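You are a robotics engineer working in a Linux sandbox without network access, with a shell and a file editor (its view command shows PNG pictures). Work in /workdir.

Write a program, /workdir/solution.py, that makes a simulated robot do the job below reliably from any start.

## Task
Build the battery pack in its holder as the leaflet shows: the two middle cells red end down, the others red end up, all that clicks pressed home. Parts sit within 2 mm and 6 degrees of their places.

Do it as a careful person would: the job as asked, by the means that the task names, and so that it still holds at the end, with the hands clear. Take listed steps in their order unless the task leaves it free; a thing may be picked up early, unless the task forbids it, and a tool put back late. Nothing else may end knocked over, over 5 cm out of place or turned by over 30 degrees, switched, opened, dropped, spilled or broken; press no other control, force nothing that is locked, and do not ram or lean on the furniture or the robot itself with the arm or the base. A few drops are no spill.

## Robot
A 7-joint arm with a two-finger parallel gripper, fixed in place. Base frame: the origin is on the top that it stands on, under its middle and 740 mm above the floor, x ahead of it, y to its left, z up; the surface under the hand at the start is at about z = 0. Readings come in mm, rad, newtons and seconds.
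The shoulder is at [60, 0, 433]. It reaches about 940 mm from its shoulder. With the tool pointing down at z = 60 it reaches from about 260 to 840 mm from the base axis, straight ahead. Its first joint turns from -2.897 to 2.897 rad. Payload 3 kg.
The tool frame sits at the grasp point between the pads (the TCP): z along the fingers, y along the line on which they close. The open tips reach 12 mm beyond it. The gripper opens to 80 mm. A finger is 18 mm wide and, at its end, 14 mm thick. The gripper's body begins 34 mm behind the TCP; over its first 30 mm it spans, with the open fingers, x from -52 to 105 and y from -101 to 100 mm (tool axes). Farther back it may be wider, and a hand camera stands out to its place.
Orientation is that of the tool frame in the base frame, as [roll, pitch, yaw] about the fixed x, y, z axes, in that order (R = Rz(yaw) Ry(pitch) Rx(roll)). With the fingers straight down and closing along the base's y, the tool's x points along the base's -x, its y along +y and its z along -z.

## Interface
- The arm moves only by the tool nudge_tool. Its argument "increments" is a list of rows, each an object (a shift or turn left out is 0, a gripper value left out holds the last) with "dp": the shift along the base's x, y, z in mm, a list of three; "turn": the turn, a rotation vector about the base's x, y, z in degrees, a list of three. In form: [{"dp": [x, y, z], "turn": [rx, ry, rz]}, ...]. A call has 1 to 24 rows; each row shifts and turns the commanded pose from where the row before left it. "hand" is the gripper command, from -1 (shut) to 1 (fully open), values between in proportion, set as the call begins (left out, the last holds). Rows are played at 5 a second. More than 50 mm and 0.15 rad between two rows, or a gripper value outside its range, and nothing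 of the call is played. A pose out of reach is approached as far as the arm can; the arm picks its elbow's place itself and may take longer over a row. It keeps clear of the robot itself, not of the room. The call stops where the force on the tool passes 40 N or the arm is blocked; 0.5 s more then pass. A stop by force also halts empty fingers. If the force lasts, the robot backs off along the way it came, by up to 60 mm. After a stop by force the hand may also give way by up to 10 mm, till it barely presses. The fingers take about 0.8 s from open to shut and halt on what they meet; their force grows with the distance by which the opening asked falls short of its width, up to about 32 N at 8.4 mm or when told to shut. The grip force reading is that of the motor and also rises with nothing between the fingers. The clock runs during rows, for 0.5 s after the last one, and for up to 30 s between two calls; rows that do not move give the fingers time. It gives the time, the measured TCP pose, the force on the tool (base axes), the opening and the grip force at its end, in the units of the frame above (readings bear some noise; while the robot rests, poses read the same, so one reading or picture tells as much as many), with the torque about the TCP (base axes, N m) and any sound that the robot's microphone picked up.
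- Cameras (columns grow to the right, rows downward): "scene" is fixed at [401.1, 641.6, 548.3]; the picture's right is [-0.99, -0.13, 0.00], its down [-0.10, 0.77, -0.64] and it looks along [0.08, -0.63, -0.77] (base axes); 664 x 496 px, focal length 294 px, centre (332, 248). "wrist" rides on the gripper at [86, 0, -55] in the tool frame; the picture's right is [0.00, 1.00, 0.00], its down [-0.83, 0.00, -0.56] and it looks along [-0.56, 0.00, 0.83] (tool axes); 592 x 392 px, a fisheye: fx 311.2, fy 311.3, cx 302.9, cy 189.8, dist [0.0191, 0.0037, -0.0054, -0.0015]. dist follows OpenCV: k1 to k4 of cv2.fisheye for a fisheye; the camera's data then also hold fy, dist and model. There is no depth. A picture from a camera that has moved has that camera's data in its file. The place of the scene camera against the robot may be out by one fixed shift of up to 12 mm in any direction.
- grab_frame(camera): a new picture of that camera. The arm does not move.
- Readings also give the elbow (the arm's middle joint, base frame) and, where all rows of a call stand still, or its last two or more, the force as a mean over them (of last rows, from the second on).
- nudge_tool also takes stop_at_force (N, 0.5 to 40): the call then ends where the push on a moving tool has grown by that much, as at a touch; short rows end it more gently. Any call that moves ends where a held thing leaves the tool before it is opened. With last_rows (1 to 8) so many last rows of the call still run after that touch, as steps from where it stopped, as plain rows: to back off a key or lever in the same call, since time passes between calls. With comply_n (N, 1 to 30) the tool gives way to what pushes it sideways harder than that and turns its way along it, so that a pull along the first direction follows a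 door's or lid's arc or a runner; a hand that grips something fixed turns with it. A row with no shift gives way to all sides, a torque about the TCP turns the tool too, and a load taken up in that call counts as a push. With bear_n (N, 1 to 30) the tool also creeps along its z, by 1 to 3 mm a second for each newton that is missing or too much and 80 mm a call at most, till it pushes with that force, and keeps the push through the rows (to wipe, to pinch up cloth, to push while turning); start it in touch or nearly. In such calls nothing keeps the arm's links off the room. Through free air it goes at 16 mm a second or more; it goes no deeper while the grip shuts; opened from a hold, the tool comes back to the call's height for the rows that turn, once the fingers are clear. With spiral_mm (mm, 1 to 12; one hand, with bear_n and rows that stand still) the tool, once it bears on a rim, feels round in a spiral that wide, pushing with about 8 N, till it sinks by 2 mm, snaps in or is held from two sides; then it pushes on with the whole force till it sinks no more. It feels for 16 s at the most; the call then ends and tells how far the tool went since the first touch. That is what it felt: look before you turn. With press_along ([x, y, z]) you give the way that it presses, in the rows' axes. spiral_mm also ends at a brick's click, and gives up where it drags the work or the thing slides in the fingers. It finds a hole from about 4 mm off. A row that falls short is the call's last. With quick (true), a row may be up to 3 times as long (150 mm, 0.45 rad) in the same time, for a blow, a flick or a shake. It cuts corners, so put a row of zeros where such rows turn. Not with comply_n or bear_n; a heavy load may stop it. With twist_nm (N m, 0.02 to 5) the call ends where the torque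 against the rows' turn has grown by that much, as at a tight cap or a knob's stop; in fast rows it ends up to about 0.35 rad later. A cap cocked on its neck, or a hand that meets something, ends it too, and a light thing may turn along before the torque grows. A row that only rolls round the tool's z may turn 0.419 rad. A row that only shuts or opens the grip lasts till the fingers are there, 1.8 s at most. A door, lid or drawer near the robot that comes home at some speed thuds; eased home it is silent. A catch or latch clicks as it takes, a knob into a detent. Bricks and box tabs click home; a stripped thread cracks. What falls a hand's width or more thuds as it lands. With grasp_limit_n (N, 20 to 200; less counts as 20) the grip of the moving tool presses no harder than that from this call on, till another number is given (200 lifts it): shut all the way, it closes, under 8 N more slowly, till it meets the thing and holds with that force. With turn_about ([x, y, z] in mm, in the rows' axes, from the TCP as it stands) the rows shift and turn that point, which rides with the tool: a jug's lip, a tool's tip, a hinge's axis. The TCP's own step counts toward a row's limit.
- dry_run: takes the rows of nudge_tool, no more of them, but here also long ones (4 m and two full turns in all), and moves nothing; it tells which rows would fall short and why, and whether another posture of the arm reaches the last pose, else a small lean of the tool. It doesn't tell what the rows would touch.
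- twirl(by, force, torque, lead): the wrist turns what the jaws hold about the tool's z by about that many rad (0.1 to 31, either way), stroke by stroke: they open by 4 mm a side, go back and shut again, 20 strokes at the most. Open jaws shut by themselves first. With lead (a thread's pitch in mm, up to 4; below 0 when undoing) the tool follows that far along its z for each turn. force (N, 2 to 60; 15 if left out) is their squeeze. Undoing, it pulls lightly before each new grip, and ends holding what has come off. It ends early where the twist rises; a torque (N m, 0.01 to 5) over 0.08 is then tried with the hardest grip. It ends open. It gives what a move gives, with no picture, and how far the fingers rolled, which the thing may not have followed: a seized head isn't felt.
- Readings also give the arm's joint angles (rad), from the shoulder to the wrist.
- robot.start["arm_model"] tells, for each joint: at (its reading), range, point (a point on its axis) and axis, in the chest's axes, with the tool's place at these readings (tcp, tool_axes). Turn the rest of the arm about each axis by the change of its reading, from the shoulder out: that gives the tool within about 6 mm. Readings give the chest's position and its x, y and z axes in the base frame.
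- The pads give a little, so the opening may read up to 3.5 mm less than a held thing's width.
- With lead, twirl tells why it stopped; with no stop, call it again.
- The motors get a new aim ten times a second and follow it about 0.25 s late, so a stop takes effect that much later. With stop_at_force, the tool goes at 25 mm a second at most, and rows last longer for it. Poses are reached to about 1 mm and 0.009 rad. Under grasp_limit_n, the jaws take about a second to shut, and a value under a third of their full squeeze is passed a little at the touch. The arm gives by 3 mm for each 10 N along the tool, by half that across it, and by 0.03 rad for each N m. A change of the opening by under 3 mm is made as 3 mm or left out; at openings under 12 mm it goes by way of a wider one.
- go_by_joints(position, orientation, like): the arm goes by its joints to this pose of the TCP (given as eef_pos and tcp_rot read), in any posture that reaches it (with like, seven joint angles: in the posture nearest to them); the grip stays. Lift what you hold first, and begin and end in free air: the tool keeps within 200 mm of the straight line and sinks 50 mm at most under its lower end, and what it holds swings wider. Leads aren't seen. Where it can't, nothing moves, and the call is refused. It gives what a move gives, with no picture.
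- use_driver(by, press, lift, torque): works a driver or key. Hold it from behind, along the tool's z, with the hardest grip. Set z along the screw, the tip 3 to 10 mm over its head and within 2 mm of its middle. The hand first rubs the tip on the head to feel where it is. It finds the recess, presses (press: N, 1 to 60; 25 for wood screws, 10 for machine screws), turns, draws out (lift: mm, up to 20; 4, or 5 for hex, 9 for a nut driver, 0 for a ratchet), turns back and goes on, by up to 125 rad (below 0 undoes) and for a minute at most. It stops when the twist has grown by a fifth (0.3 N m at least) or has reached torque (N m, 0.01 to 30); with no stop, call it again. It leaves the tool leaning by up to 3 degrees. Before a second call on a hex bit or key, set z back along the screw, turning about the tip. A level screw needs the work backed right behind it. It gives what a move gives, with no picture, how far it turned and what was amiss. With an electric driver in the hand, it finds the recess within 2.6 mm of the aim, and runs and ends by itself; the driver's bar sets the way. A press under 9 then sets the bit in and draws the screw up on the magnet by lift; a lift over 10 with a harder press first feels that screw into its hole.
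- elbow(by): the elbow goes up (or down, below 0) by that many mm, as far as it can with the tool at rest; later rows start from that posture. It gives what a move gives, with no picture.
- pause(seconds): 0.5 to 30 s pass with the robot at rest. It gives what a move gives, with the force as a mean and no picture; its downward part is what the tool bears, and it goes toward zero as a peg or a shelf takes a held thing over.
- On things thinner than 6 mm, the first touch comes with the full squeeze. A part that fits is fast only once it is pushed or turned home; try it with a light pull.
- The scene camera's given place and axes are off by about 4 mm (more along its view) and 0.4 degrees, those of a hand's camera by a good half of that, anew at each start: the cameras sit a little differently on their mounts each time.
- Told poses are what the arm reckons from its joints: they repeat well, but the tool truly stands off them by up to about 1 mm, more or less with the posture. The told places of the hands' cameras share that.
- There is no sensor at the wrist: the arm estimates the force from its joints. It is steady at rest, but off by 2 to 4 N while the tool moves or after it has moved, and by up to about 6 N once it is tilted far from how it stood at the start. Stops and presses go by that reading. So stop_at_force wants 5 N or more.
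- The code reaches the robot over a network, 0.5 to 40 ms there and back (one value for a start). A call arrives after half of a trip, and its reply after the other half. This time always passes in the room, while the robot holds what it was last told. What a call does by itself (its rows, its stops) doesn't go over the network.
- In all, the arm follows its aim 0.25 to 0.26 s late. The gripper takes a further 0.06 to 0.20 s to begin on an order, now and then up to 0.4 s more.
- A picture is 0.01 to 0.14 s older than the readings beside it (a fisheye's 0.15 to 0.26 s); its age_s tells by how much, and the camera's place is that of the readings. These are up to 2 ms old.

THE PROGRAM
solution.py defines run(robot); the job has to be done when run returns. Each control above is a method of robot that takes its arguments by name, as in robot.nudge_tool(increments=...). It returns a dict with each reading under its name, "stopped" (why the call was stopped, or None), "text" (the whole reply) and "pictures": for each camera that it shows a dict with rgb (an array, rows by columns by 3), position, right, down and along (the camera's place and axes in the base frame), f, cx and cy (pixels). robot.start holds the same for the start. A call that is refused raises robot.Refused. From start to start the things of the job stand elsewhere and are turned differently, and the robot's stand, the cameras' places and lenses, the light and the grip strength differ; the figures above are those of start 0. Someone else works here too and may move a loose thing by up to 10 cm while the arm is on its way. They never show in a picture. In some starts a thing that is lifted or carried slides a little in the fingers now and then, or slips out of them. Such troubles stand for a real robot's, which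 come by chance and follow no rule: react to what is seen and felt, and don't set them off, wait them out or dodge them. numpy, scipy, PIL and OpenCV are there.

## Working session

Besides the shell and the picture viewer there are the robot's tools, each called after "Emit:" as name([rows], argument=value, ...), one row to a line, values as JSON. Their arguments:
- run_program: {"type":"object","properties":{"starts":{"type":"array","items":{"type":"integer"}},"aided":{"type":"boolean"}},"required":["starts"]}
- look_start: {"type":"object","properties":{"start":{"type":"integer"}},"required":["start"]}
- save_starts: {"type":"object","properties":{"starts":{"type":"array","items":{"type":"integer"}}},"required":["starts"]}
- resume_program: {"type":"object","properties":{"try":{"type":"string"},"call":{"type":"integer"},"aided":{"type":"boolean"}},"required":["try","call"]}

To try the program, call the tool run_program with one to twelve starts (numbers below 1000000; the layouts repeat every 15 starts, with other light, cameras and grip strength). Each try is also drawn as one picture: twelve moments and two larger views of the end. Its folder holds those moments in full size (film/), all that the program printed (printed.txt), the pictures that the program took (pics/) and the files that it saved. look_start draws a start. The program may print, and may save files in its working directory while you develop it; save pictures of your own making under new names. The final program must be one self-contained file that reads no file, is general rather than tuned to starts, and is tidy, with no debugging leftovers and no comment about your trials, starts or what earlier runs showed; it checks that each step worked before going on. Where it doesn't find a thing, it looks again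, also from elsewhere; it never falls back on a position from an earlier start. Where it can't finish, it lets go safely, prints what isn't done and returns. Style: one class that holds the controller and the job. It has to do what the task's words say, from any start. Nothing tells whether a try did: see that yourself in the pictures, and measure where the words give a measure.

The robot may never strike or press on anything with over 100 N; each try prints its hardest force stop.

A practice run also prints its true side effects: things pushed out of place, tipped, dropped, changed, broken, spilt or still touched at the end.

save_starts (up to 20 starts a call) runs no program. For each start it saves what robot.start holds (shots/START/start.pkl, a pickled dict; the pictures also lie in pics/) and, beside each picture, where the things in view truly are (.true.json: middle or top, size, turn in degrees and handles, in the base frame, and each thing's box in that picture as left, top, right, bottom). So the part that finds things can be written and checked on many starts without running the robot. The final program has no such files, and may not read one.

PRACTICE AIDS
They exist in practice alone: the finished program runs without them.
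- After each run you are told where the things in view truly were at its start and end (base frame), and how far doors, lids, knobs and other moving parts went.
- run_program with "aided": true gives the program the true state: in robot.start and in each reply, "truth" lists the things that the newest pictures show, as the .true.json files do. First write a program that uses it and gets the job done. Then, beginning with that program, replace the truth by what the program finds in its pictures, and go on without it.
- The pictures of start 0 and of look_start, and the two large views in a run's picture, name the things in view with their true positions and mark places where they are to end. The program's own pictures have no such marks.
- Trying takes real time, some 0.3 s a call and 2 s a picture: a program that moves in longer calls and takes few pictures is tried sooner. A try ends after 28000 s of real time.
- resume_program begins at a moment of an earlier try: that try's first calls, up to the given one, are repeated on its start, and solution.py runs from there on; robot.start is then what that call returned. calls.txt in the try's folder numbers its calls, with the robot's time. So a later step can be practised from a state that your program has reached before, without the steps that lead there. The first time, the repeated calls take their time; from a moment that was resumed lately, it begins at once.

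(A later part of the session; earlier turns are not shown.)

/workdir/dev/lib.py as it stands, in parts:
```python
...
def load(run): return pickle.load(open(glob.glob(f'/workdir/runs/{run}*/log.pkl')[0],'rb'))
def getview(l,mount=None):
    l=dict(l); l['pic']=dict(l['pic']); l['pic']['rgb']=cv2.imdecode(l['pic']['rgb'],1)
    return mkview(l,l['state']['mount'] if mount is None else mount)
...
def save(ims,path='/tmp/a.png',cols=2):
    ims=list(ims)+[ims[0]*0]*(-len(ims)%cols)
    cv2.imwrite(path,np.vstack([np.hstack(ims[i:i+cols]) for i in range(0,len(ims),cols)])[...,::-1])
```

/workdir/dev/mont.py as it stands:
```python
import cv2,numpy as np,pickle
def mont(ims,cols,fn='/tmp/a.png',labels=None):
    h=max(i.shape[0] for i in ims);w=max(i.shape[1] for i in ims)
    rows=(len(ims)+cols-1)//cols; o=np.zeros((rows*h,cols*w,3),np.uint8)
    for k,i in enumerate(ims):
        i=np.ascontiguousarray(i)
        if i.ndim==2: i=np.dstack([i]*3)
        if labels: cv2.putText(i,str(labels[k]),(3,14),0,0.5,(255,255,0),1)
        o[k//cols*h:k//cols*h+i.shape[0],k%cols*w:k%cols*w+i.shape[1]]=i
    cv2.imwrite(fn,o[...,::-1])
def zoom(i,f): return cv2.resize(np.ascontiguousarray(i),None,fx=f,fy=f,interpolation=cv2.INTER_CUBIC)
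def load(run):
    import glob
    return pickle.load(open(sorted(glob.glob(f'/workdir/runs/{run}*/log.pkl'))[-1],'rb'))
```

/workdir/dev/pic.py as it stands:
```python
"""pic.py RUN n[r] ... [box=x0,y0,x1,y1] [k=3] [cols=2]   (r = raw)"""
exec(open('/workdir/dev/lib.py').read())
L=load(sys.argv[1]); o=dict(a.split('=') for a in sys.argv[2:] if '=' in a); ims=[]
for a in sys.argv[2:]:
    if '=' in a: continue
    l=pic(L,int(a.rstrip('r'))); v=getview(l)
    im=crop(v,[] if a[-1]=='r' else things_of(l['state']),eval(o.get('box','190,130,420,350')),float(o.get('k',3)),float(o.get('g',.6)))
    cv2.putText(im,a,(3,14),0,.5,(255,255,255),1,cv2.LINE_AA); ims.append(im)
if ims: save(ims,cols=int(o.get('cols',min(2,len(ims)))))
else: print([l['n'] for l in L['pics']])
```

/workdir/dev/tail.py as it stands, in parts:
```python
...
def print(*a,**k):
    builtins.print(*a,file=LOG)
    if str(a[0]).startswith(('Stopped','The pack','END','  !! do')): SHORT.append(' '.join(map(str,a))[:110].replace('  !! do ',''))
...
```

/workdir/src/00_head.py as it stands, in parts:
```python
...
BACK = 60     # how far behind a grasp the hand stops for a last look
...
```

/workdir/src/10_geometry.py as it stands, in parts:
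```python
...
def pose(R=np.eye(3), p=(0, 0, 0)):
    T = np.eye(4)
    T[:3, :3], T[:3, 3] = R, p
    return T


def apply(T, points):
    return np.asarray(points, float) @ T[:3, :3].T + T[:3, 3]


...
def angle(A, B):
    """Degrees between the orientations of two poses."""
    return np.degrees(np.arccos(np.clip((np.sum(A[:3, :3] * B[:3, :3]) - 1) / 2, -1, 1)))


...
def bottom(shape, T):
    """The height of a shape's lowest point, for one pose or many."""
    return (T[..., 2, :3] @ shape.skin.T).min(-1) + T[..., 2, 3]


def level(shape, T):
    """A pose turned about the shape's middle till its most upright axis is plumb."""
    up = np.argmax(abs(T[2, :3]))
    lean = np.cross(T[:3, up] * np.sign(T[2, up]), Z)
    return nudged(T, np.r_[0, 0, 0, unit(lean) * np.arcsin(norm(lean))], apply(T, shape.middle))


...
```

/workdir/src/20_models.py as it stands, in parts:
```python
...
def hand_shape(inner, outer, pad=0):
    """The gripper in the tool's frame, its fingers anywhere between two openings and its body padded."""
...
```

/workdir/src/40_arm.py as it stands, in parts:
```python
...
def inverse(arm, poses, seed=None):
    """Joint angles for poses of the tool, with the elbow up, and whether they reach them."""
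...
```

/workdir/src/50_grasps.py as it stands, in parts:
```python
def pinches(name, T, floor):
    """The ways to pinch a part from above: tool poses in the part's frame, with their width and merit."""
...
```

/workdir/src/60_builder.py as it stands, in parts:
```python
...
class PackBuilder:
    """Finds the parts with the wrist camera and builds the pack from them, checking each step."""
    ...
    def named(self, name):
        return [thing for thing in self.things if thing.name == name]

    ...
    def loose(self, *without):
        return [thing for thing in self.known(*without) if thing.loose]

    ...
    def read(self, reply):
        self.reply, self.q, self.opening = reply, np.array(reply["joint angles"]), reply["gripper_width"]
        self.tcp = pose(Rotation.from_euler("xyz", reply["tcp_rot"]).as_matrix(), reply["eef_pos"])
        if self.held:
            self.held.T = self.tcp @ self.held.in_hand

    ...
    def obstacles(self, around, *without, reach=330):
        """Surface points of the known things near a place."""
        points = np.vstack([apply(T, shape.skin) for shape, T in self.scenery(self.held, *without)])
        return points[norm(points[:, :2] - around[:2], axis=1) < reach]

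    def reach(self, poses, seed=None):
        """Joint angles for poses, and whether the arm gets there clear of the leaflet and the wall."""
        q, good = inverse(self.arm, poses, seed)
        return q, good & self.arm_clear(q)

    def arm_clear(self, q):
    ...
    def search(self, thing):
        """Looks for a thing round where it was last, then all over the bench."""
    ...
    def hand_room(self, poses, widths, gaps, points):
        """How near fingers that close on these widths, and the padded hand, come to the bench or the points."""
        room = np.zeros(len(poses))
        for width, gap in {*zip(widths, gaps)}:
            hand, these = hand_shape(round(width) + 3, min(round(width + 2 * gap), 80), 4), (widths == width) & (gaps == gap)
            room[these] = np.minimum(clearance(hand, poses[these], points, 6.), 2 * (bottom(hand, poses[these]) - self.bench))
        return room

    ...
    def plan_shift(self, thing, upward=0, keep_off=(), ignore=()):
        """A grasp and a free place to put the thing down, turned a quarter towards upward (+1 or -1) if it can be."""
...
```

Emit:
run_program(starts=[3,4,7,8,9], aided=true)

```text
start 3: the program ran to its end; ended at 74 s after 64 calls; force stops 0; side effects: none; picture: runs/021_start3/film.png
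truly, at the start (base frame, mm): pack foot middle [430.0, 286.0, 6.0], turned 76.0 degrees; lower cell spacer middle [322.0, 363.0, 10.0], turned -170.0 degrees; lithium cell middle [885.0, 101.0, 33.0], turned -148.0 degrees; lithium cell middle [677.0, -32.0, 33.0], turned -98.0 degrees; lithium cell middle [659.0, 151.0, 33.0], turned 43.0 degrees; lithium cell middle [745.0, 104.0, 37.0], turned 156.0 degrees; lithium cell middle [566.0, 87.0, 33.0], turned 50.0 degrees; lithium cell middle [609.0, 68.0, 33.0], turned -77.0 degrees; upper cell spacer middle [175.0, 334.0, 7.0], turned 15.0 degrees; wide bus plate middle [572.0, 342.0, 8.0], turned -149.0 degrees; narrow bus plate middle [316.0, 207.0, 8.0], turned -70.0 degrees; insulating plate middle [812.0, 287.0, 18.0], turned -168.0 degrees; protection board middle [414.0, 288.0, 15.0], turned -148.0 degrees; red fuse middle [454.0, 68.0, 14.0], turned -54.0 degrees; charge indicator middle [569.0, 42.0, 7.0], turned 65.0 degrees; pack sleeve middle [231.0, 36.0, 28.0], turned -98.0 degrees
truly, at the end (base frame, mm): pack foot middle [430.0, 286.0, 6.0], turned 76.0 degrees; lower cell spacer middle [322.0, 363.0, 10.0], turned -170.0 degrees; lithium cell middle [885.0, 101.0, 33.0], turned -148.0 degrees; lithium cell middle [677.0, -32.0, 33.0], turned -98.0 degrees; lithium cell middle [659.0, 151.0, 33.0], turned 43.0 degrees; lithium cell middle [745.0, 104.0, 37.0], turned 156.0 degrees; lithium cell middle [566.0, 87.0, 33.0], turned 50.0 degrees; lithium cell middle [609.0, 68.0, 33.0], turned -77.0 degrees; upper cell spacer middle [175.0, 334.0, 7.0], turned 15.0 degrees; wide bus plate middle [572.0, 342.0, 8.0], turned -149.0 degrees; narrow bus plate middle [316.0, 207.0, 8.0], turned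 -70.0 degrees; insulating plate middle [812.0, 287.0, 18.0], turned -168.0 degrees; protection board middle [414.0, 288.0, 15.0], turned -148.0 degrees; red fuse middle [454.0, 68.0, 14.0], turned -54.0 degrees; charge indicator middle [569.0, 42.0, 7.0], turned 65.0 degrees; pack sleeve middle [231.0, 36.0, 28.0], turned -98.0 degrees
END calls 64 real 197 wait 46 sim 74

start 4: the program ran to its end; ended at 78 s after 64 calls; force stops 0; side effects: none; picture: runs/021_start4/film.png
truly, at the start (base frame, mm): pack foot middle [434.0, 328.0, 6.0], turned -145.0 degrees; lower cell spacer middle [567.0, 360.0, 10.0], turned -24.0 degrees; lithium cell middle [830.0, 144.0, 37.0], turned -168.0 degrees; lithium cell middle [688.0, 37.0, 33.0], turned -83.0 degrees; lithium cell middle [785.0, 159.0, 37.0], turned 129.0 degrees; lithium cell middle [602.0, 28.0, 33.0], turned -172.0 degrees; lithium cell middle [454.0, 215.0, 33.0], turned 156.0 degrees; lithium cell middle [645.0, 81.0, 33.0], turned -94.0 degrees; upper cell spacer middle [164.0, 329.0, 7.0], turned 25.0 degrees; wide bus plate middle [376.0, 193.0, 8.0], turned 158.0 degrees; narrow bus plate middle [290.0, 39.0, 8.0], turned -31.0 degrees; insulating plate middle [811.0, 289.0, 18.0], turned 153.0 degrees; protection board middle [550.0, 99.0, 5.0], turned -72.0 degrees; red fuse middle [543.0, 289.0, 3.0], turned -36.0 degrees; charge indicator middle [594.0, 265.0, 7.0], turned 118.0 degrees; pack sleeve middle [282.0, 297.0, 28.0], turned 115.0 degrees
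truly, at the end (base frame, mm): pack foot middle [434.0, 328.0, 6.0], turned -145.0 degrees; lower cell spacer middle [567.0, 360.0, 10.0], turned -24.0 degrees; lithium cell middle [830.0, 144.0, 37.0], turned -168.0 degrees; lithium cell middle [688.0, 37.0, 33.0], turned -83.0 degrees; lithium cell middle [785.0, 159.0, 37.0], turned 129.0 degrees; lithium cell middle [602.0, 28.0, 33.0], turned -172.0 degrees; lithium cell middle [454.0, 215.0, 33.0], turned 156.0 degrees; lithium cell middle [645.0, 81.0, 33.0], turned -94.0 degrees; upper cell spacer middle [164.0, 329.0, 7.0], turned 25.0 degrees; wide bus plate middle [376.0, 193.0, 8.0], turned 158.0 degrees; narrow bus plate middle [290.0, 39.0, 8.0], turned -31.0 degrees; insulating plate middle [811.0, 289.0, 18.0], turned 153.0 degrees; protection board middle [550.0, 99.0, 5.0], turned -72.0 degrees; charge indicator middle [594.0, 265.0, 7.0], turned 118.0 degrees; pack sleeve middle [282.0, 297.0, 28.0], turned 115.0 degrees; pack lid middle [376.0, 73.0, 16.0], turned -110.0 degrees
END calls 64 real 189 wait 43 sim 78

start 7: the program ran to its end; ended at 72 s after 63 calls; force stops 0; side effects: none; picture: runs/021_start7/film.png
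truly, at the start (base frame, mm): pack foot middle [550.0, 51.0, 6.0], turned -93.0 degrees; lower cell spacer middle [242.0, 16.0, 10.0], turned -53.0 degrees; lithium cell middle [818.0, -131.0, 33.0], turned -51.0 degrees; lithium cell middle [907.0, -96.0, 33.0], turned 129.0 degrees; lithium cell middle [707.0, -160.0, 37.0], turned 140.0 degrees; lithium cell middle [701.0, -212.0, 37.0], turned 150.0 degrees; lithium cell middle [542.0, -239.0, 33.0], turned -124.0 degrees; lithium cell middle [738.0, -284.0, 33.0], turned 61.0 degrees; upper cell spacer middle [137.0, -205.0, 7.0], turned 50.0 degrees; wide bus plate middle [439.0, -194.0, 8.0], turned 114.0 degrees; narrow bus plate middle [442.0, 45.0, 8.0], turned -46.0 degrees; insulating plate middle [809.0, -40.0, 18.0], turned -180.0 degrees; protection board middle [579.0, 39.0, 16.0], turned -169.0 degrees; red fuse middle [551.0, -145.0, 13.0], turned -93.0 degrees; charge indicator middle [452.0, -47.0, 7.0], turned 103.0 degrees; pack sleeve middle [260.0, -154.0, 28.0], turned -174.0 degrees
truly, at the end (base frame, mm): pack foot middle [550.0, 51.0, 6.0], turned -93.0 degrees; lower cell spacer middle [242.0, 16.0, 10.0], turned -53.0 degrees; lithium cell middle [818.0, -131.0, 33.0], turned -51.0 degrees; lithium cell middle [907.0, -96.0, 33.0], turned 129.0 degrees; lithium cell middle [707.0, -160.0, 37.0], turned 140.0 degrees; lithium cell middle [701.0, -212.0, 37.0], turned 150.0 degrees; lithium cell middle [542.0, -239.0, 33.0], turned -124.0 degrees; lithium cell middle [738.0, -284.0, 33.0], turned 61.0 degrees; upper cell spacer middle [137.0, -205.0, 7.0], turned 50.0 degrees; wide bus plate middle [439.0, -194.0, 8.0], turned 114.0 degrees; narrow bus plate middle [442.0,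 45.0, 8.0], turned -46.0 degrees; insulating plate middle [809.0, -40.0, 18.0], turned -180.0 degrees; protection board middle [579.0, 39.0, 16.0], turned -169.0 degrees; red fuse middle [551.0, -145.0, 13.0], turned -93.0 degrees; charge indicator middle [452.0, -47.0, 7.0], turned 103.0 degrees; pack sleeve middle [260.0, -154.0, 28.0], turned -174.0 degrees
END calls 63 real 199 wait 42 sim 72

start 8: the program ran to its end; ended at 80 s after 63 calls; force stops 0; side effects: none; picture: runs/021_start8/film.png
truly, at the start (base frame, mm): pack foot middle [598.0, -502.0, 6.0], turned 97.0 degrees; lower cell spacer middle [776.0, -327.0, 10.0], turned 63.0 degrees; lithium cell middle [272.0, -121.0, 33.0], turned -15.0 degrees; lithium cell middle [405.0, -6.0, 33.0], turned -127.0 degrees; lithium cell middle [315.0, -104.0, 37.0], turned -77.0 degrees; lithium cell middle [350.0, -66.0, 37.0], turned -67.0 degrees; lithium cell middle [328.0, -414.0, 33.0], turned 50.0 degrees; lithium cell middle [486.0, -141.0, 33.0], turned 151.0 degrees; upper cell spacer middle [400.0, -432.0, 7.0], turned -133.0 degrees; wide bus plate middle [539.0, -286.0, 8.0], turned 17.0 degrees; narrow bus plate middle [419.0, -176.0, 8.0], turned -19.0 degrees; insulating plate middle [199.0, -142.0, 18.0], turned -45.0 degrees; protection board middle [348.0, -266.0, 13.0], turned -110.0 degrees; red fuse middle [290.0, -325.0, 3.0], turned -71.0 degrees; charge indicator middle [507.0, -449.0, 7.0], turned -99.0 degrees; pack sleeve middle [700.0, -553.0, 28.0], turned 35.0 degrees
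truly, at the end (base frame, mm): pack foot middle [598.0, -502.0, 6.0], turned 97.0 degrees; lower cell spacer middle [776.0, -327.0, 10.0], turned 63.0 degrees; lithium cell middle [272.0, -121.0, 33.0], turned -15.0 degrees; lithium cell middle [405.0, -6.0, 33.0], turned -127.0 degrees; lithium cell middle [315.0, -104.0, 37.0], turned -77.0 degrees; lithium cell middle [350.0, -66.0, 37.0], turned -67.0 degrees; lithium cell middle [328.0, -414.0, 33.0], turned 50.0 degrees; lithium cell middle [486.0, -141.0, 33.0], turned 151.0 degrees; upper cell spacer middle [400.0, -432.0, 7.0], turned -133.0 degrees; wide bus plate middle [539.0, -286.0, 8.0], turned 17.0 degrees; narrow bus plate middle [419.0, -176.0, 8.0], turned -19.0 degrees; insulating plate middle [199.0, -142.0, 18.0], turned -45.0 degrees; protection board middle [348.0, -266.0, 13.0], turned -110.0 degrees; red fuse middle [290.0, -325.0, 3.0], turned -71.0 degrees; charge indicator middle [507.0, -449.0, 7.0], turned -99.0 degrees; pack sleeve middle [700.0, -553.0, 28.0], turned 35.0 degrees
END calls 63 real 190 wait 45 sim 80

start 9: the program ran to its end; ended at 82 s after 66 calls; force stops 0; side effects: none; picture: runs/021_start9/film.png
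truly, at the start (base frame, mm): pack foot middle [442.0, 72.0, 6.0], turned -66.0 degrees; lower cell spacer middle [372.0, -34.0, 10.0], turned 16.0 degrees; lithium cell middle [695.0, -423.0, 33.0], turned -12.0 degrees; lithium cell middle [585.0, -573.0, 33.0], turned -150.0 degrees; lithium cell middle [594.0, -293.0, 33.0], turned -153.0 degrees; lithium cell middle [480.0, -396.0, 33.0], turned -74.0 degrees; lithium cell middle [511.0, -145.0, 33.0], turned 24.0 degrees; lithium cell middle [433.0, -320.0, 33.0], turned 35.0 degrees; upper cell spacer middle [284.0, 108.0, 7.0], turned -45.0 degrees; wide bus plate middle [247.0, -65.0, 8.0], turned 26.0 degrees; narrow bus plate middle [182.0, -34.0, 8.0], turned 142.0 degrees; insulating plate middle [774.0, -280.0, 18.0], turned 127.0 degrees; protection board middle [589.0, -154.0, 5.0], turned -54.0 degrees; red fuse middle [517.0, -264.0, 13.0], turned -89.0 degrees; charge indicator middle [381.0, -249.0, 7.0], turned -163.0 degrees; pack sleeve middle [317.0, -153.0, 28.0], turned -113.0 degrees
truly, at the end (base frame, mm): pack foot middle [442.0, 72.0, 6.0], turned -66.0 degrees; lower cell spacer middle [372.0, -34.0, 10.0], turned 16.0 degrees; lithium cell middle [695.0, -423.0, 33.0], turned -12.0 degrees; lithium cell middle [585.0, -573.0, 33.0], turned -150.0 degrees; lithium cell middle [594.0, -293.0, 33.0], turned -153.0 degrees; lithium cell middle [480.0, -396.0, 33.0], turned -74.0 degrees; lithium cell middle [511.0, -145.0, 33.0], turned 24.0 degrees; lithium cell middle [433.0, -320.0, 33.0], turned 35.0 degrees; upper cell spacer middle [284.0, 108.0, 7.0], turned -45.0 degrees; wide bus plate middle [247.0, -65.0, 8.0], turned 26.0 degrees; narrow bus plate middle [182.0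, -34.0, 8.0], turned 142.0 degrees; insulating plate middle [774.0, -280.0, 18.0], turned 127.0 degrees; protection board middle [589.0, -154.0, 5.0], turned -54.0 degrees; red fuse middle [517.0, -264.0, 13.0], turned -89.0 degrees; charge indicator middle [381.0, -249.0, 7.0], turned -163.0 degrees; pack sleeve middle [317.0, -153.0, 28.0], turned -113.0 degrees
END calls 66 real 200 wait 46 sim 82
```

Emit:
run_program(starts=[10,11,12,14], aided=true)

```text
start 10: the program ran to its end; ended at 77 s after 64 calls; force stops 0; side effects: none; picture: runs/022_start10/film.png
truly, at the start (base frame, mm): pack foot middle [334.0, -330.0, 6.0], turned -136.0 degrees; lower cell spacer middle [579.0, -423.0, 10.0], turned -23.0 degrees; lithium cell middle [296.0, -105.0, 37.0], turned -4.0 degrees; lithium cell middle [372.0, 55.0, 33.0], turned 130.0 degrees; lithium cell middle [336.0, -132.0, 37.0], turned -68.0 degrees; lithium cell middle [365.0, -89.0, 37.0], turned -58.0 degrees; lithium cell middle [225.0, -309.0, 33.0], turned -139.0 degrees; lithium cell middle [558.0, -267.0, 33.0], turned 128.0 degrees; upper cell spacer middle [451.0, -512.0, 7.0], turned 45.0 degrees; wide bus plate middle [466.0, -175.0, 8.0], turned 28.0 degrees; narrow bus plate middle [599.0, -334.0, 8.0], turned 48.0 degrees; insulating plate middle [154.0, -138.0, 18.0], turned -43.0 degrees; protection board middle [330.0, -414.0, 5.0], turned -19.0 degrees; red fuse middle [383.0, -10.0, 3.0], turned 73.0 degrees; charge indicator middle [491.0, -407.0, 7.0], turned -128.0 degrees; pack sleeve middle [721.0, -378.0, 28.0], turned -141.0 degrees
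truly, at the end (base frame, mm): pack foot middle [334.0, -330.0, 6.0], turned -136.0 degrees; lower cell spacer middle [579.0, -423.0, 10.0], turned -23.0 degrees; lithium cell middle [296.0, -105.0, 37.0], turned -4.0 degrees; lithium cell middle [372.0, 55.0, 33.0], turned 130.0 degrees; lithium cell middle [336.0, -132.0, 37.0], turned -68.0 degrees; lithium cell middle [365.0, -89.0, 37.0], turned -58.0 degrees; lithium cell middle [225.0, -309.0, 33.0], turned -139.0 degrees; lithium cell middle [558.0, -267.0, 33.0], turned 128.0 degrees; upper cell spacer middle [451.0, -512.0, 7.0], turned 45.0 degrees; wide bus plate middle [466.0, -175.0, 8.0], turned 28.0 degrees; narrow bus plate middle [599.0, -334.0, 8.0], turned 48.0 degrees; insulating plate middle [154.0, -138.0, 18.0], turned -43.0 degrees; protection board middle [330.0, -414.0, 5.0], turned -19.0 degrees; red fuse middle [383.0, -10.0, 3.0], turned 73.0 degrees; charge indicator middle [491.0, -407.0, 7.0], turned -128.0 degrees; pack sleeve middle [721.0, -378.0, 28.0], turned -141.0 degrees
END calls 64 real 125 wait 41 sim 77

start 11: the program ran to its end; ended at 85 s after 67 calls; force stops 0; side effects: none; picture: runs/022_start11/film.png
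truly, at the start (base frame, mm): pack foot middle [281.0, -85.0, 6.0], turned -140.0 degrees; lower cell spacer middle [533.0, -90.0, 10.0], turned 167.0 degrees; lithium cell middle [712.0, -505.0, 33.0], turned 4.0 degrees; lithium cell middle [622.0, -565.0, 33.0], turned 26.0 degrees; lithium cell middle [540.0, -334.0, 33.0], turned -151.0 degrees; lithium cell middle [450.0, -413.0, 33.0], turned 85.0 degrees; lithium cell middle [620.0, -238.0, 33.0], turned 8.0 degrees; lithium cell middle [363.0, -360.0, 33.0], turned 44.0 degrees; upper cell spacer middle [249.0, 150.0, 7.0], turned 132.0 degrees; wide bus plate middle [342.0, -186.0, 8.0], turned 12.0 degrees; narrow bus plate middle [697.0, -225.0, 8.0], turned 141.0 degrees; insulating plate middle [758.0, -423.0, 18.0], turned 136.0 degrees; protection board middle [431.0, -124.0, 5.0], turned 120.0 degrees; red fuse middle [492.0, -324.0, 3.0], turned -62.0 degrees; charge indicator middle [644.0, -132.0, 7.0], turned 103.0 degrees; pack sleeve middle [206.0, -171.0, 28.0], turned 94.0 degrees
truly, at the end (base frame, mm): pack foot middle [281.0, -85.0, 6.0], turned -140.0 degrees; lower cell spacer middle [533.0, -90.0, 10.0], turned 167.0 degrees; lithium cell middle [712.0, -505.0, 33.0], turned 4.0 degrees; lithium cell middle [622.0, -565.0, 33.0], turned 26.0 degrees; lithium cell middle [540.0, -334.0, 33.0], turned -151.0 degrees; lithium cell middle [450.0, -413.0, 33.0], turned 85.0 degrees; lithium cell middle [620.0, -238.0, 33.0], turned 8.0 degrees; lithium cell middle [363.0, -360.0, 33.0], turned 44.0 degrees; upper cell spacer middle [249.0, 150.0, 7.0], turned 132.0 degrees; wide bus plate middle [342.0, -186.0, 8.0], turned 12.0 degrees; narrow bus plate middle [697.0, -225.0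, 8.0], turned 141.0 degrees; insulating plate middle [758.0, -423.0, 18.0], turned 136.0 degrees; protection board middle [431.0, -124.0, 5.0], turned 120.0 degrees; red fuse middle [492.0, -324.0, 3.0], turned -62.0 degrees; charge indicator middle [644.0, -132.0, 7.0], turned 103.0 degrees; pack sleeve middle [206.0, -171.0, 28.0], turned 94.0 degrees
END calls 67 real 132 wait 43 sim 85

start 12: the program ran to its end; ended at 26 s after 23 calls; force stops 0; side effects: none; picture: runs/022_start12/film.png
truly, at the start (base frame, mm): pack foot middle [339.0, -22.0, 6.0], turned 49.0 degrees; lower cell spacer middle [615.0, -124.0, 10.0], turned -129.0 degrees; lithium cell middle [631.0, -566.0, 33.0], turned -160.0 degrees; lithium cell middle [698.0, -527.0, 33.0], turned 34.0 degrees; lithium cell middle [645.0, -249.0, 33.0], turned 50.0 degrees; lithium cell middle [531.0, -367.0, 33.0], turned 104.0 degrees; lithium cell middle [647.0, -192.0, 33.0], turned 166.0 degrees; lithium cell middle [490.0, -399.0, 33.0], turned 27.0 degrees; upper cell spacer middle [271.0, 99.0, 7.0], turned -54.0 degrees; wide bus plate middle [209.0, -97.0, 8.0], turned 89.0 degrees; narrow bus plate middle [442.0, -102.0, 8.0], turned -137.0 degrees; insulating plate middle [762.0, -414.0, 18.0], turned 136.0 degrees; protection board middle [567.0, -286.0, 19.0], turned -26.0 degrees; red fuse middle [761.0, -251.0, 3.0], turned -44.0 degrees; charge indicator middle [552.0, -160.0, 7.0], turned -103.0 degrees; pack sleeve middle [494.0, -41.0, 28.0], turned 147.0 degrees
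truly, at the end (base frame, mm): pack foot middle [339.0, -22.0, 6.0], turned 49.0 degrees; lower cell spacer middle [615.0, -124.0, 10.0], turned -129.0 degrees; lithium cell middle [631.0, -566.0, 33.0], turned -160.0 degrees; lithium cell middle [698.0, -527.0, 33.0], turned 34.0 degrees; lithium cell middle [645.0, -249.0, 33.0], turned 50.0 degrees; lithium cell middle [531.0, -367.0, 33.0], turned 104.0 degrees; lithium cell middle [647.0, -192.0, 33.0], turned 166.0 degrees; lithium cell middle [490.0, -399.0, 33.0], turned 27.0 degrees; upper cell spacer middle [271.0, 99.0, 7.0], turned -54.0 degrees; wide bus plate middle [209.0, -97.0, 8.0], turned 89.0 degrees; narrow bus plate middle [442.0, -102.0, 8.0], turned -137.0 degrees; insulating plate middle [762.0, -414.0, 18.0], turned 136.0 degrees; protection board middle [567.0, -286.0, 19.0], turned -26.0 degrees; red fuse middle [761.0, -251.0, 3.0], turned -44.0 degrees; charge indicator middle [552.0, -160.0, 7.0], turned -103.0 degrees; pack sleeve middle [494.0, -41.0, 28.0], turned 147.0 degrees
Traceback (most recent call last):
  File "solution.py", line 1491, in f
    try: r=old(b,*a,**k)
           ~~~^^^^^^^^^^
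  File "solution.py", line 1001, in find_holder
    raise RuntimeError("the holder was not found")
RuntimeError: the holder was not found
END calls 23 real 28 wait 14 sim 26

start 14: the program ran to its end; ended at 77 s after 64 calls; force stops 0; side effects: none; picture: runs/022_start14/film.png
truly, at the start (base frame, mm): pack foot middle [257.0, 150.0, 6.0], turned 177.0 degrees; lower cell spacer middle [373.0, 181.0, 10.0], turned -134.0 degrees; lithium cell middle [867.0, 135.0, 33.0], turned -170.0 degrees; lithium cell middle [827.0, 26.0, 33.0], turned -145.0 degrees; lithium cell middle [734.0, 153.0, 37.0], turned 151.0 degrees; lithium cell middle [772.0, 9.0, 33.0], turned 162.0 degrees; lithium cell middle [613.0, 126.0, 33.0], turned 125.0 degrees; lithium cell middle [681.0, 28.0, 33.0], turned -82.0 degrees; upper cell spacer middle [391.0, 314.0, 7.0], turned -78.0 degrees; wide bus plate middle [457.0, 208.0, 8.0], turned 81.0 degrees; narrow bus plate middle [490.0, 72.0, 8.0], turned -24.0 degrees; insulating plate middle [839.0, 257.0, 18.0], turned 175.0 degrees; protection board middle [595.0, 59.0, 5.0], turned 164.0 degrees; red fuse middle [584.0, 294.0, 3.0], turned 168.0 degrees; charge indicator middle [700.0, 370.0, 7.0], turned 158.0 degrees; pack sleeve middle [284.0, 47.0, 28.0], turned -108.0 degrees
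truly, at the end (base frame, mm): pack foot middle [257.0, 150.0, 6.0], turned 177.0 degrees; lower cell spacer middle [373.0, 181.0, 10.0], turned -134.0 degrees; lithium cell middle [867.0, 135.0, 33.0], turned -170.0 degrees; lithium cell middle [827.0, 26.0, 33.0], turned -145.0 degrees; lithium cell middle [734.0, 153.0, 37.0], turned 151.0 degrees; lithium cell middle [772.0, 9.0, 33.0], turned 162.0 degrees; lithium cell middle [613.0, 126.0, 33.0], turned 125.0 degrees; lithium cell middle [681.0, 28.0, 33.0], turned -82.0 degrees; upper cell spacer middle [391.0, 314.0, 7.0], turned -78.0 degrees; wide bus plate middle [457.0, 208.0, 8.0], turned 81.0 degrees; narrow bus plate middle [490.0, 72.0, 8.0], turned -24.0 degrees; insulating plate middle [839.0, 257.0, 18.0], turned 175.0 degrees; protection board middle [595.0, 59.0, 5.0], turned 164.0 degrees; red fuse middle [584.0, 294.0, 3.0], turned 168.0 degrees; charge indicator middle [700.0, 370.0, 7.0], turned 158.0 degrees; pack sleeve middle [284.0, 47.0, 28.0], turned -108.0 degrees
END calls 64 real 133 wait 40 sim 77
```

```bash
cd /workdir; python - <<'E'
import glob,re
for d in sorted(glob.glob('runs/02[12]_*')):
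    print(d)
    for l in open(d+'/log.txt'):
        m=re.search(r'truth d=\[(.*?)\]',l)
        if 'find_holder@' in l or 'survey@' in l or 'missing' in l: print('  ',l.strip()[:150])
        elif m and max(abs(float(x)) for x in m.group(1).split())>2.5: print('  ',l.strip()[:150])
        elif l.startswith(('lid','cap','rack','tray')): print('     ',l.strip()[:70])
E
python dev/pic.py 022_start12; python - <<'E'
exec(open('/workdir/dev/lib.py').read())
L=load('022_start12'); save([getview(l).rgb.astype('uint8') for l in L['pics'][:4]],cols=2)
E
```

```text
runs/021_start3
   find_holder@0 holder c=[550.1 195.7   8.6] up=[-0. -0.  1.] yaw 180.0 mount [ 0.2 -0.2  0.3] [-0.1 -0.  -0. ] leaflet [133. 226.  -4.] [15s]
   survey@36 missing ['cap'] [136s]
      rack c=[745.3 130.3   8.9] up=[ 0. -0.  1.] yaw -0.0
      tray c=[754.6 275.3   9.2] up=[-0. -0.  1.] yaw -168.3
      lid c=[357.4 104.7  15.6] up=[ 0. -0.  1.] yaw -12.9
   cell c=[676.6 -33.2  30.3] up=[-0. -0.  1.] yaw -90.0 truth d=[-0.4 -1.2 -2.7] yaw -98.0 tilt 0
   cap missing
runs/021_start4
   find_holder@0 holder c=[549.8 194.9   8.3] up=[-0. -0.  1.] yaw 179.9 mount [ 0.3 -0.3 -2. ] [-0.3  0.3  0.3] leaflet [ -6. 210. -11.] [16s]
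   survey@36 missing [] [130s]
      rack c=[776.4 133.4   7.6] up=[0. 0. 1.] yaw -17.7
      tray c=[757.7 315.2   8.9] up=[-0. -0.  1.] yaw 152.6
      lid c=[376.3  72.7  15.3] up=[0. 0. 1.] yaw 69.5 truth d=[ 0.3 -0.3 -0
      cap c=[241.3  23.6   5.5] up=[-0. -0.  1.] yaw -90.0
runs/021_start7
   find_holder@0 holder c=[ 549.7 -104.5    8.5] up=[-0. -0.  1.] yaw -179.7 mount [0.4 1.4 2.1] [-0.1  0.1 -0.1] leaflet [-34. 245.  -7.] [10s]
   survey@37 missing [] [147s]
      rack c=[ 703.9 -186.1    8.9] up=[-0. -0.  1.] yaw -5.5
      tray c=[749.3 -39.8   9.3] up=[-0.  0.  1.] yaw -180.0
      lid c=[ 253.2 -255.9   14.5] up=[0. 0. 1.] yaw 164.3
      cap c=[ 410.9 -123.3    6. ] up=[0. 0. 1.] yaw -90.0
runs/021_start8
   find_holder@0 holder c=[ 427.7 -279.3    8.1] up=[-0. -0.  1.] yaw -44.9 mount [-1.6  0.9 -2.5] [-0.2  0.1  0.1] leaflet [-128.  221.   -5.] [14s]
   survey@37 missing [] [131s]
      rack c=[332.7 -84.9   7.4] up=[0. 0. 1.] yaw 137.0
      tray c=[ 240.7 -184.7    8.7] up=[-0. -0.  1.] yaw -44.9
      lid c=[ 685.9 -391.6   14.5] up=[-0.  0.  1.] yaw 70.4
   foot c=[ 600.8 -523.7    5.9] up=[-0. -0.  1.] yaw 97.3 truth d=[  2.8 -21.7  -0.1] yaw 97.0 tilt 0
      cap c=[ 475.1 -211.8    5.2] up=[-0. -0.  1.] yaw -90.0
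runs/021_start9
   find_holder@0 holder c=[ 526.8 -251.     8.6] up=[-0. -0.  1.] yaw 135.0 mount [-1.1 -1.8 -3.8] [ 0.1  0.2 -0. ] leaflet [ 34. 192.  -1.] [15s]
   survey@37 missing [] [139s]
      rack c=[ 626.1 -436.5    8.3] up=[-0.  0.  1.] yaw 133.2
      tray c=[ 738.5 -233.5    8.9] up=[ 0. -0.  1.] yaw 127.6
      lid c=[451.  -87.2  15.2] up=[ 0. -0.  1.] yaw 139.4
   upper spacer c=[284.7 108.3   9.8] up=[0. 0. 1.] yaw -46.0 truth d=[0.7 0.3 2.8] yaw -45.0 tilt 0
   foot c=[450.9  52.4   4.4] up=[0. 0. 1.] yaw 114.0 truth d=[  8.9 -19.6  -1.6] yaw -66.0 tilt 0
      cap c=[ 532.9 -371.4    4.7] up=[-0.  0.  1.] yaw -90.0
runs/022_start10
   find_holder@0 holder c=[ 427.8 -279.     8.8] up=[ 0. -0.  1.] yaw -45.0 mount [-0.1  0.1  1.7] [ 0.   0.3 -0.1] leaflet [ 67. 238.   3.] [13s]
   survey@38 missing [] [71s]
      rack c=[ 350.7 -110.1    8.8] up=[0. 0. 1.] yaw 145.7
      tray c=[ 198.5 -178.3    9.3] up=[0. 0. 1.] yaw 136.9
      lid c=[ 594.  -603.8   16.1] up=[ 0. -0.  1.] yaw -47.1 truth d=[-0.  
      cap c=[ 527.5 -225.1    5.9] up=[-0.  0.  1.] yaw -90.0
runs/022_start11
   find_holder@0 holder c=[ 526.8 -250.8    8.7] up=[-0. -0.  1.] yaw 135.1 mount [ 0.3 -1.  -0.4] [-0.3  0.1 -0.2] leaflet [ 73. 244.  -1.] [12s]
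   survey@38 missing [] [77s]
      rack c=[ 618.5 -434.7    8.2] up=[-0. -0.  1.] yaw -45.0
      tray c=[ 715.4 -381.2    8.8] up=[0. 0. 1.] yaw 136.3
      lid c=[448.3  32.2  14.3] up=[ 0. -0.  1.] yaw -69.8
      cap c=[ 566.6 -169.4    4.9] up=[-0. -0.  1.] yaw -90.0
runs/022_start12
runs/022_start14
   find_holder@0 holder c=[549.4 195.6   8.2] up=[ 0. -0.  1.] yaw -179.9 mount [ 1.1  1.  -2.4] [-0.2  0.2 -0. ] leaflet [ -3. 233. -12.] [12s]
   survey@36 missing [] [81s]
      rack c=[735.6 127.9   8.2] up=[ 0. -0.  1.] yaw 5.3
      tray c=[780.1 262.4   8.2] up=[-0. -0.  1.] yaw 175.4
      lid c=[486.4 297.7  14.9] up=[-0.  0.  1.] yaw 8.2
      cap c=[529.8 127.8   5.7] up=[-0.  0.  1.] yaw -90.0
[5, 8, 11, 14, 17, 20, 23]
```

View /tmp/a.png

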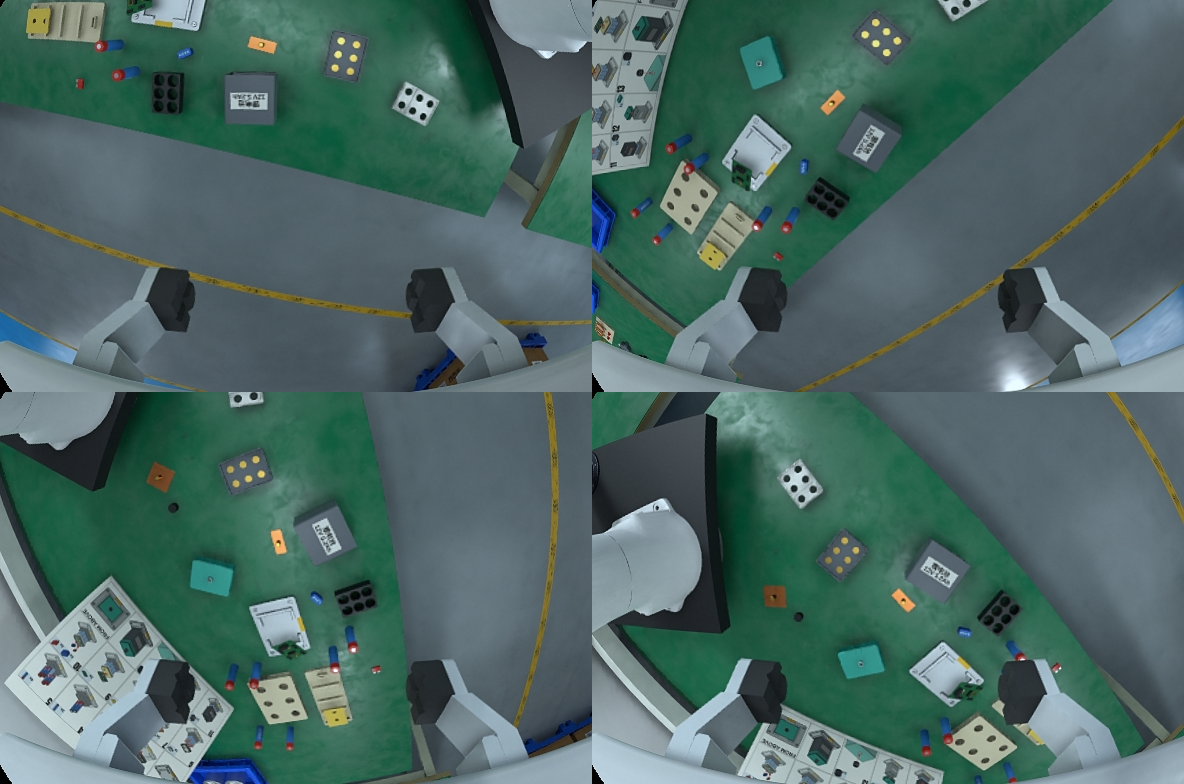

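```bash
cd /workdir
cat > dev/off.py <<'E'
exec(open('/workdir/dev/lib.py').read())
SURV={0:'020',1:'020',2:'020',5:'020',6:'020',13:'020',3:'021',4:'021',7:'021',8:'021',9:'021',10:'022',11:'022',14:'022'}
def restore(b,S):
    for t,d in zip(b.things,S['things']): vars(t).update(d)
    b.mount,b.bench=S['mount'],S['bench']; b.aim=S.get('aim',b.aim); b.held=b.things[S['held'][0]] if S['held'] else None
def builder(L,key=None):
    b=PackBuilder(SimpleNamespace(start=L['start']))
    if key is None:
        ks=[k for k in L['states'] if k[1] in('locate','end')]; key=min(ks)
    restore(b,pickle.loads(L['states'][key]))
    for n,name,k,r in L['calls']:
        if n<=key[0] and name!='grab_frame': b.read(r)
    return b
def layout(s): return builder(load('%s_start%d/'%(SURV[s],s)+'../%s_start%d'%(SURV[s],s)))
def load(run):
    g=glob.glob(f'/workdir/runs/{run}/log.pkl') or glob.glob(f'/workdir/runs/{run}*/log.pkl'); return pickle.load(open(g[0],'rb'))
def layout(s): return builder(load('%s_start%d'%(SURV[s],s)))
def ptext(t,r):
    if not r: return 'NONE'
    P=t.T@r.G; return 'w%.0f g%.0f %s tilt %.0f cam %+.0f'%(r.width,r.gap,r.G[:3,3].round(0),np.degrees(np.arccos(np.clip(-P[2,2],-1,1))),np.degrees(np.arcsin(P[2,0])))
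E
cat > /tmp/t1.py <<'E'
exec(open('/workdir/dev/off.py').read())
for s in map(int,sys.argv[1:]):
    b=layout(s); out=[]
    for t in b.loose():
        if t.name in('cell',) and norm(t.T[:2,3])<800 and norm(t.T[:2,3])>330: continue
        t.T=level(t.shape,t.T) if angle(level(t.shape,t.T),t.T)<3.5 else t.T
        p=b.plan_shift(t,0,(),b.loose())
        if not p: out.append('%s r=%.0f %s'%(t.name,norm(t.T[:2,3]),t.T[:3,3].round()))
    print(s,out,flush=True)
E
(python /tmp/t1.py 0 1 2 3 4 5 6 > /tmp/o1 2>&1 &  python /tmp/t1.py 7 8 9 10 11 13 14 > /tmp/o2 2>&1; wait); cat /tmp/o1 /tmp/o2
```

```text
0 ['insulating plate r=860 [814. 277.  17.]', 'sleeve r=244 [207. 128.  28.]']
1 ['insulating plate r=224 [224.  -4.  17.]', 'upper spacer r=885 [876. 122.   0.]']
2 ['insulating plate r=813 [811. -48.  16.]']
3 ['insulating plate r=862 [813. 287.  18.]', 'sleeve r=269 [268.  31.  29.]', 'foot r=516 [430. 286.   1.]', 'board r=504 [414. 288.  13.]']
4 ['insulating plate r=860 [810. 288.  18.]']
5 ['insulating plate r=888 [ 815. -354.   18.]', 'sleeve r=272 [256. -92.  28.]', 'fuse r=513 [ 465. -219.   13.]']
6 ['insulating plate r=228 [228.  -7.  16.]', 'sleeve r=883 [879. -82.  28.]', 'indicator r=217 [195.  95.   1.]']
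7 ['insulating plate r=810 [809. -40.  18.]', 'sleeve r=326 [ 264. -191.   28.]']
8 ['insulating plate r=244 [ 199. -142.   16.]']
9 ['insulating plate r=823 [ 774. -280.   19.]', 'sleeve r=388 [ 350. -167.   28.]', 'narrow bus plate r=186 [182. -34.   1.]', 'fuse r=585 [ 517. -274.   12.]']
10 ['insulating plate r=207 [ 154. -137.   17.]', 'lid r=847 [ 594. -604.    1.]', 'sleeve r=848 [ 744. -406.   29.]']
11 ['insulating plate r=868 [ 758. -422.   17.]', 'sleeve r=242 [ 169. -173.   29.]']
13 ['insulating plate r=276 [ 216. -172.   16.]', 'lid r=642 [ 593. -244.   -0.]', 'sleeve r=791 [ 642. -462.   29.]']
14 ['insulating plate r=878 [840. 257.  16.]']
```

```bash
cd /workdir; cat > /tmp/t2.py <<'E'
exec(open('/workdir/dev/off.py').read())
b=layout(0); print(b.arm.low,b.arm.high)
for s,name in [(0,'sleeve'),(1,'upper spacer'),(3,'foot'),(3,'board'),(3,'sleeve'),(5,'fuse'),(5,'sleeve'),(6,'sleeve'),(6,'indicator'),(7,'sleeve'),(9,'sleeve'),(9,'narrow bus plate'),(9,'fuse'),(10,'lid'),(10,'sleeve'),(11,'sleeve'),(13,'lid'),(13,'sleeve')]+[(s,'insulating plate') for s in (0,1,5,8,10,11,14)]:
    b=layout(s); t=b.named(name)[0]
    t.T=level(t.shape,t.T) if angle(level(t.shape,t.T),t.T)<3.5 else t.T
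    G,w,sw,m=pinches(name,t.T,b.bench); P=t.T@G
    lo=bottom(hand_shape(0,0,4),P)>b.bench+1
    q,ik=inverse(b.arm,P); cl=b.arm_clear(q); back=b.reach(P@pose(p=-Z*BACK),q)[1]
    ok=lo&ik&cl&back
    own=b.hand_room(P[ok],w[ok],np.full(ok.sum(),4),apply(t.T,t.shape.skin))>.8
    pts=b.obstacles(t.T[:3,3],t,*b.loose()); room=b.hand_room(P[ok],w[ok],np.full(ok.sum(),3),pts)>=1
    c=apply(t.T,t.shape.middle); rad=np.degrees(np.arctan2(c[1],c[0]-60))
    tl=np.degrees(np.arccos(-P[ok][own&room][:,2,2].clip(-1,1)))
    print(s,name,c.round(),'rel yaw %.0f'%((np.degrees(np.arctan2(t.T[1,0],t.T[0,0]))-rad)%180),'n',len(G),'floor',lo.sum(),'ik',(lo&ik).sum(),'clear',(lo&ik&cl).sum(),'back',ok.sum(),'own',own.sum(),'room',(own&room).sum(),np.unique(tl.round()),np.unique(w[ok][own&room].round()))
E
python /tmp/t2.py
```

```text
[-2.8  -1.67 -2.8   0.56 -2.8  -0.52 -3.59] [2.81 1.68 2.81 2.99 2.81 3.07 2.03]
0 sleeve [225. 160.  28.] rel yaw 107 n 6164 floor 5472 ik 2982 clear 2375 back 2121 own 1838 room 1266 [ 8. 15. 22. 23. 30. 37. 38. 45. 52. 53. 60.] [73. 74.]
1 upper spacer [876. 122.   7.] rel yaw 158 n 4456 floor 3170 ik 391 clear 391 back 391 own 384 room 384 [ 7. 15. 22. 30. 37. 45. 52.] [50.]
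3 foot [430. 286.   6.] rel yaw 38 n 3628 floor 2444 ik 2142 clear 2142 back 2135 own 2130 room 2085 [ 0.  7.  8. 15. 22. 23. 30. 37. 38. 45. 52. 53.] [56. 74.]
3 board [414. 288.  17.] rel yaw 172 n 6056 floor 4416 ik 3716 clear 3716 back 3687 own 715 room 681 [ 0.  7.  8. 15. 22. 23. 30. 37. 38. 45. 52. 53. 60.] [ 4.  8. 16. 22.]
3 sleeve [231.  36.  29.] rel yaw 70 n 6184 floor 5482 ik 2257 clear 1751 back 1224 own 1013 room 217 [22. 30. 37. 45. 52.] [74.]
5 fuse [ 467. -227.   13.] rel yaw 147 n 3024 floor 2184 ik 1963 clear 1963 back 1855 own 894 room 0 [] []
5 sleeve [272. -59.  28.] rel yaw 170 n 6156 floor 5464 ik 2860 clear 2775 back 2573 own 2233 room 1747 [ 8. 15. 22. 23. 30. 37. 38. 45. 53. 60.] [73. 74.]
6 sleeve [876. -45.  28.] rel yaw 7 n 6172 floor 5476 ik 1027 clear 1027 back 935 own 822 room 822 [ 0.  8. 15. 23. 30. 38. 45. 53.] [73.]
6 indicator [195.  95.   8.] rel yaw 5 n 3076 floor 2194 ik 815 clear 416 back 406 own 406 room 0 [] []
7 sleeve [ 260. -154.   28.] rel yaw 44 n 6144 floor 5448 ik 3496 clear 2977 back 2588 own 2252 room 1956 [ 0.  7.  8. 15. 22. 23. 30. 37. 38. 45. 52. 53. 60.] [73. 74.]
9 sleeve [ 317. -153.   28.] rel yaw 97 n 6156 floor 5464 ik 3830 clear 3726 back 3531 own 3062 room 2930 [ 0.  7.  8. 15. 22. 23. 30. 37. 38. 45. 52. 53. 60.] [73. 74.]
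9 narrow bus plate [182. -34.   9.] rel yaw 156 n 9216 floor 6432 ik 2111 clear 685 back 672 own 488 room 138 [30. 37. 38. 45. 52. 53.] [8.]
9 fuse [ 517. -265.   12.] rel yaw 142 n 2652 floor 1918 ik 1631 clear 1631 back 1631 own 673 room 0 [] []
10 lid [ 594. -604.   16.] rel yaw 1 n 6124 floor 4796 ik 912 clear 912 back 853 own 813 room 813 [ 0.  8. 15. 23. 30. 38. 45. 53.] [56.]
10 sleeve [ 721. -378.   29.] rel yaw 69 n 6180 floor 5476 ik 3045 clear 3045 back 3010 own 2675 room 2675 [ 0.  7.  8. 15. 22. 23. 30. 37. 38. 45. 52. 53. 60.] [73. 74.]
11 sleeve [ 206. -171.   29.] rel yaw 143 n 6172 floor 5476 ik 3050 clear 1564 back 1220 own 1040 room 699 [15. 22. 23. 30. 37. 38. 45. 53. 60.] [73. 74.]
13 lid [ 593. -244.   15.] rel yaw 164 n 5952 floor 4626 ik 3698 clear 3382 back 3290 own 3226 room 2593 [ 0.  7.  8. 15. 22. 23. 30. 37. 38. 45. 53. 60.] [56. 74.]
13 sleeve [ 659. -430.   29.] rel yaw 7 n 6180 floor 5476 ik 3630 clear 3614 back 3467 own 3060 room 3039 [ 0.  7.  8. 15. 22. 23. 30. 37. 38. 45. 52.] [73. 74.]
0 insulating plate [814. 277.  19.] rel yaw 154 n 5936 floor 4326 ik 1235 clear 1235 back 1235 own 1204 room 425 [ 8. 15. 22. 23. 30. 37. 38. 45. 52. 53.] [48. 66.]
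1 insulating plate [224.  -4.  18.] rel yaw 0 n 5908 floor 4300 ik 1684 clear 1091 back 1025 own 982 room 123 [23. 30. 38. 45. 53.] [48.]
5 insulating plate [ 815. -354.   20.] rel yaw 160 n 6156 floor 4616 ik 481 clear 481 back 481 own 477 room 206 [15. 23. 30. 38. 45. 53.] [48.]
8 insulating plate [ 199. -142.   17.] rel yaw 1 n 5808 floor 4178 ik 1838 clear 1130 back 1082 own 1043 room 114 [15. 23. 30. 38. 45. 53.] [48. 66.]
10 insulating plate [ 154. -137.   18.] rel yaw 12 n 5820 floor 4194 ik 1643 clear 326 back 326 own 321 room 48 [22. 30. 37. 45. 52.] [48.]
11 insulating plate [ 758. -422.   19.] rel yaw 167 n 5876 floor 4274 ik 708 clear 708 back 660 own 649 room 193 [ 8. 15. 23. 30. 38. 45.] [48.]
14 insulating plate [840. 257.  18.] rel yaw 157 n 5844 floor 4218 ik 623 clear 623 back 623 own 603 room 169 [15. 22. 30. 37. 45. 52.] [48.]
```

```bash
cd /workdir; tail -5 runs/020_start5/log.txt | cut -c1-400; ls runs/020_start5 runs/020_start5/film; grep -h REFUSED runs/*/log.txt | cut -c1-250 | head -20; python - <<'E'
exec(open('/workdir/dev/off.py').read())
L=load('020_start5')
for n,name,k,r in L['calls'][-8:]:
    print(n,name,np.array(r['eef_pos']),np.array(r['joint angles']),r['elbow'],r['stopped'])
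E
```

```text
  !! locate the arm was stopped on its way: the arm was blocked (forearm on something outside); the commanded pose is now the measured one
  !! do the arm was stopped on its way: the arm was blocked (forearm on something outside); the commanded pose is now the measured one
Stopped, as the arm was stopped on its way: the arm was blocked (forearm on something outside); the commanded pose is now the measured one. Not done: cell, cell, cell, cell, cell, upper spacer, wide bus plate, narrow bus plate, insulating plate, board, fuse, indicator, sleeve, lid, cap.
      330 nudge_tool {} [ 368.4 -288.9  173.9] F [ 0.2 -0.2  1.8] w 28.1 stopped in row 2: the arm was blocked; t 
END calls 330 real 480 wait 273 sim 471
runs/020_start5:
calls.txt
film
film.png
log.pkl
log.txt
pics
printed.txt
solution.py

runs/020_start5/film:
00_0s.png
01_28s.png
02_45s.png
03_70s.png
04_123s.png
05_146s.png
06_182s.png
07_214s.png
08_266s.png
09_332s.png
10_391s.png
11_471s.png
      310 go_by_joints REFUSED it found no way there; nothing moved [ 356.51 -260.07   90.  ] [-0.91  0.63  0.01  2.22  0.54  1.02  0.22] from [-0.96  0.67  0.08  2.13  0.49  1.05 -2.85]
323 go_by_joints [ 367.5 -290.3  167.5] [-2.3   1.64  1.35  2.14 -0.96  1.52 -3.62] [-90.0, -288.0, 394.2] the arm was blocked; the commanded pose is now the measured one
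324 nudge_tool [ 367.5 -290.3  167.5] [-2.3   1.64  1.35  2.14 -0.96  1.52 -3.62] [-90.0, -288.0, 394.2] None
325 go_by_joints [ 367.9 -289.5  170.5] [-2.3   1.64  1.36  2.14 -0.96  1.53 -3.62] [-89.9, -288.0, 395.0] the arm was blocked (forearm on something outside); the commanded pose is now the measured one
326 nudge_tool [ 367.9 -289.5  170.5] [-2.3   1.64  1.36  2.14 -0.96  1.53 -3.62] [-89.9, -288.0, 395.0] None
327 go_by_joints [ 368.4 -288.8  172.9] [-2.3   1.64  1.36  2.14 -0.95  1.53 -3.62] [-89.9, -288.0, 395.0] the arm was blocked (forearm on something outside); the commanded pose is now the measured one
328 nudge_tool [ 368.4 -288.8  172.8] [-2.3   1.64  1.36  2.14 -0.95  1.53 -3.62] [-89.9, -288.0, 395.0] None
329 nudge_tool [ 368.4 -288.8  172.8] [-2.3   1.64  1.36  2.14 -0.95  1.53 -3.62] [-89.9, -288.0, 395.0] None
330 nudge_tool [ 368.4 -288.9  173.9] [-2.3   1.63  1.36  2.15 -0.95  1.53 -3.62] [-90.1, -287.8, 397.0] stopped in row 2: the arm was blocked; the commanded pose is now the measured one
```

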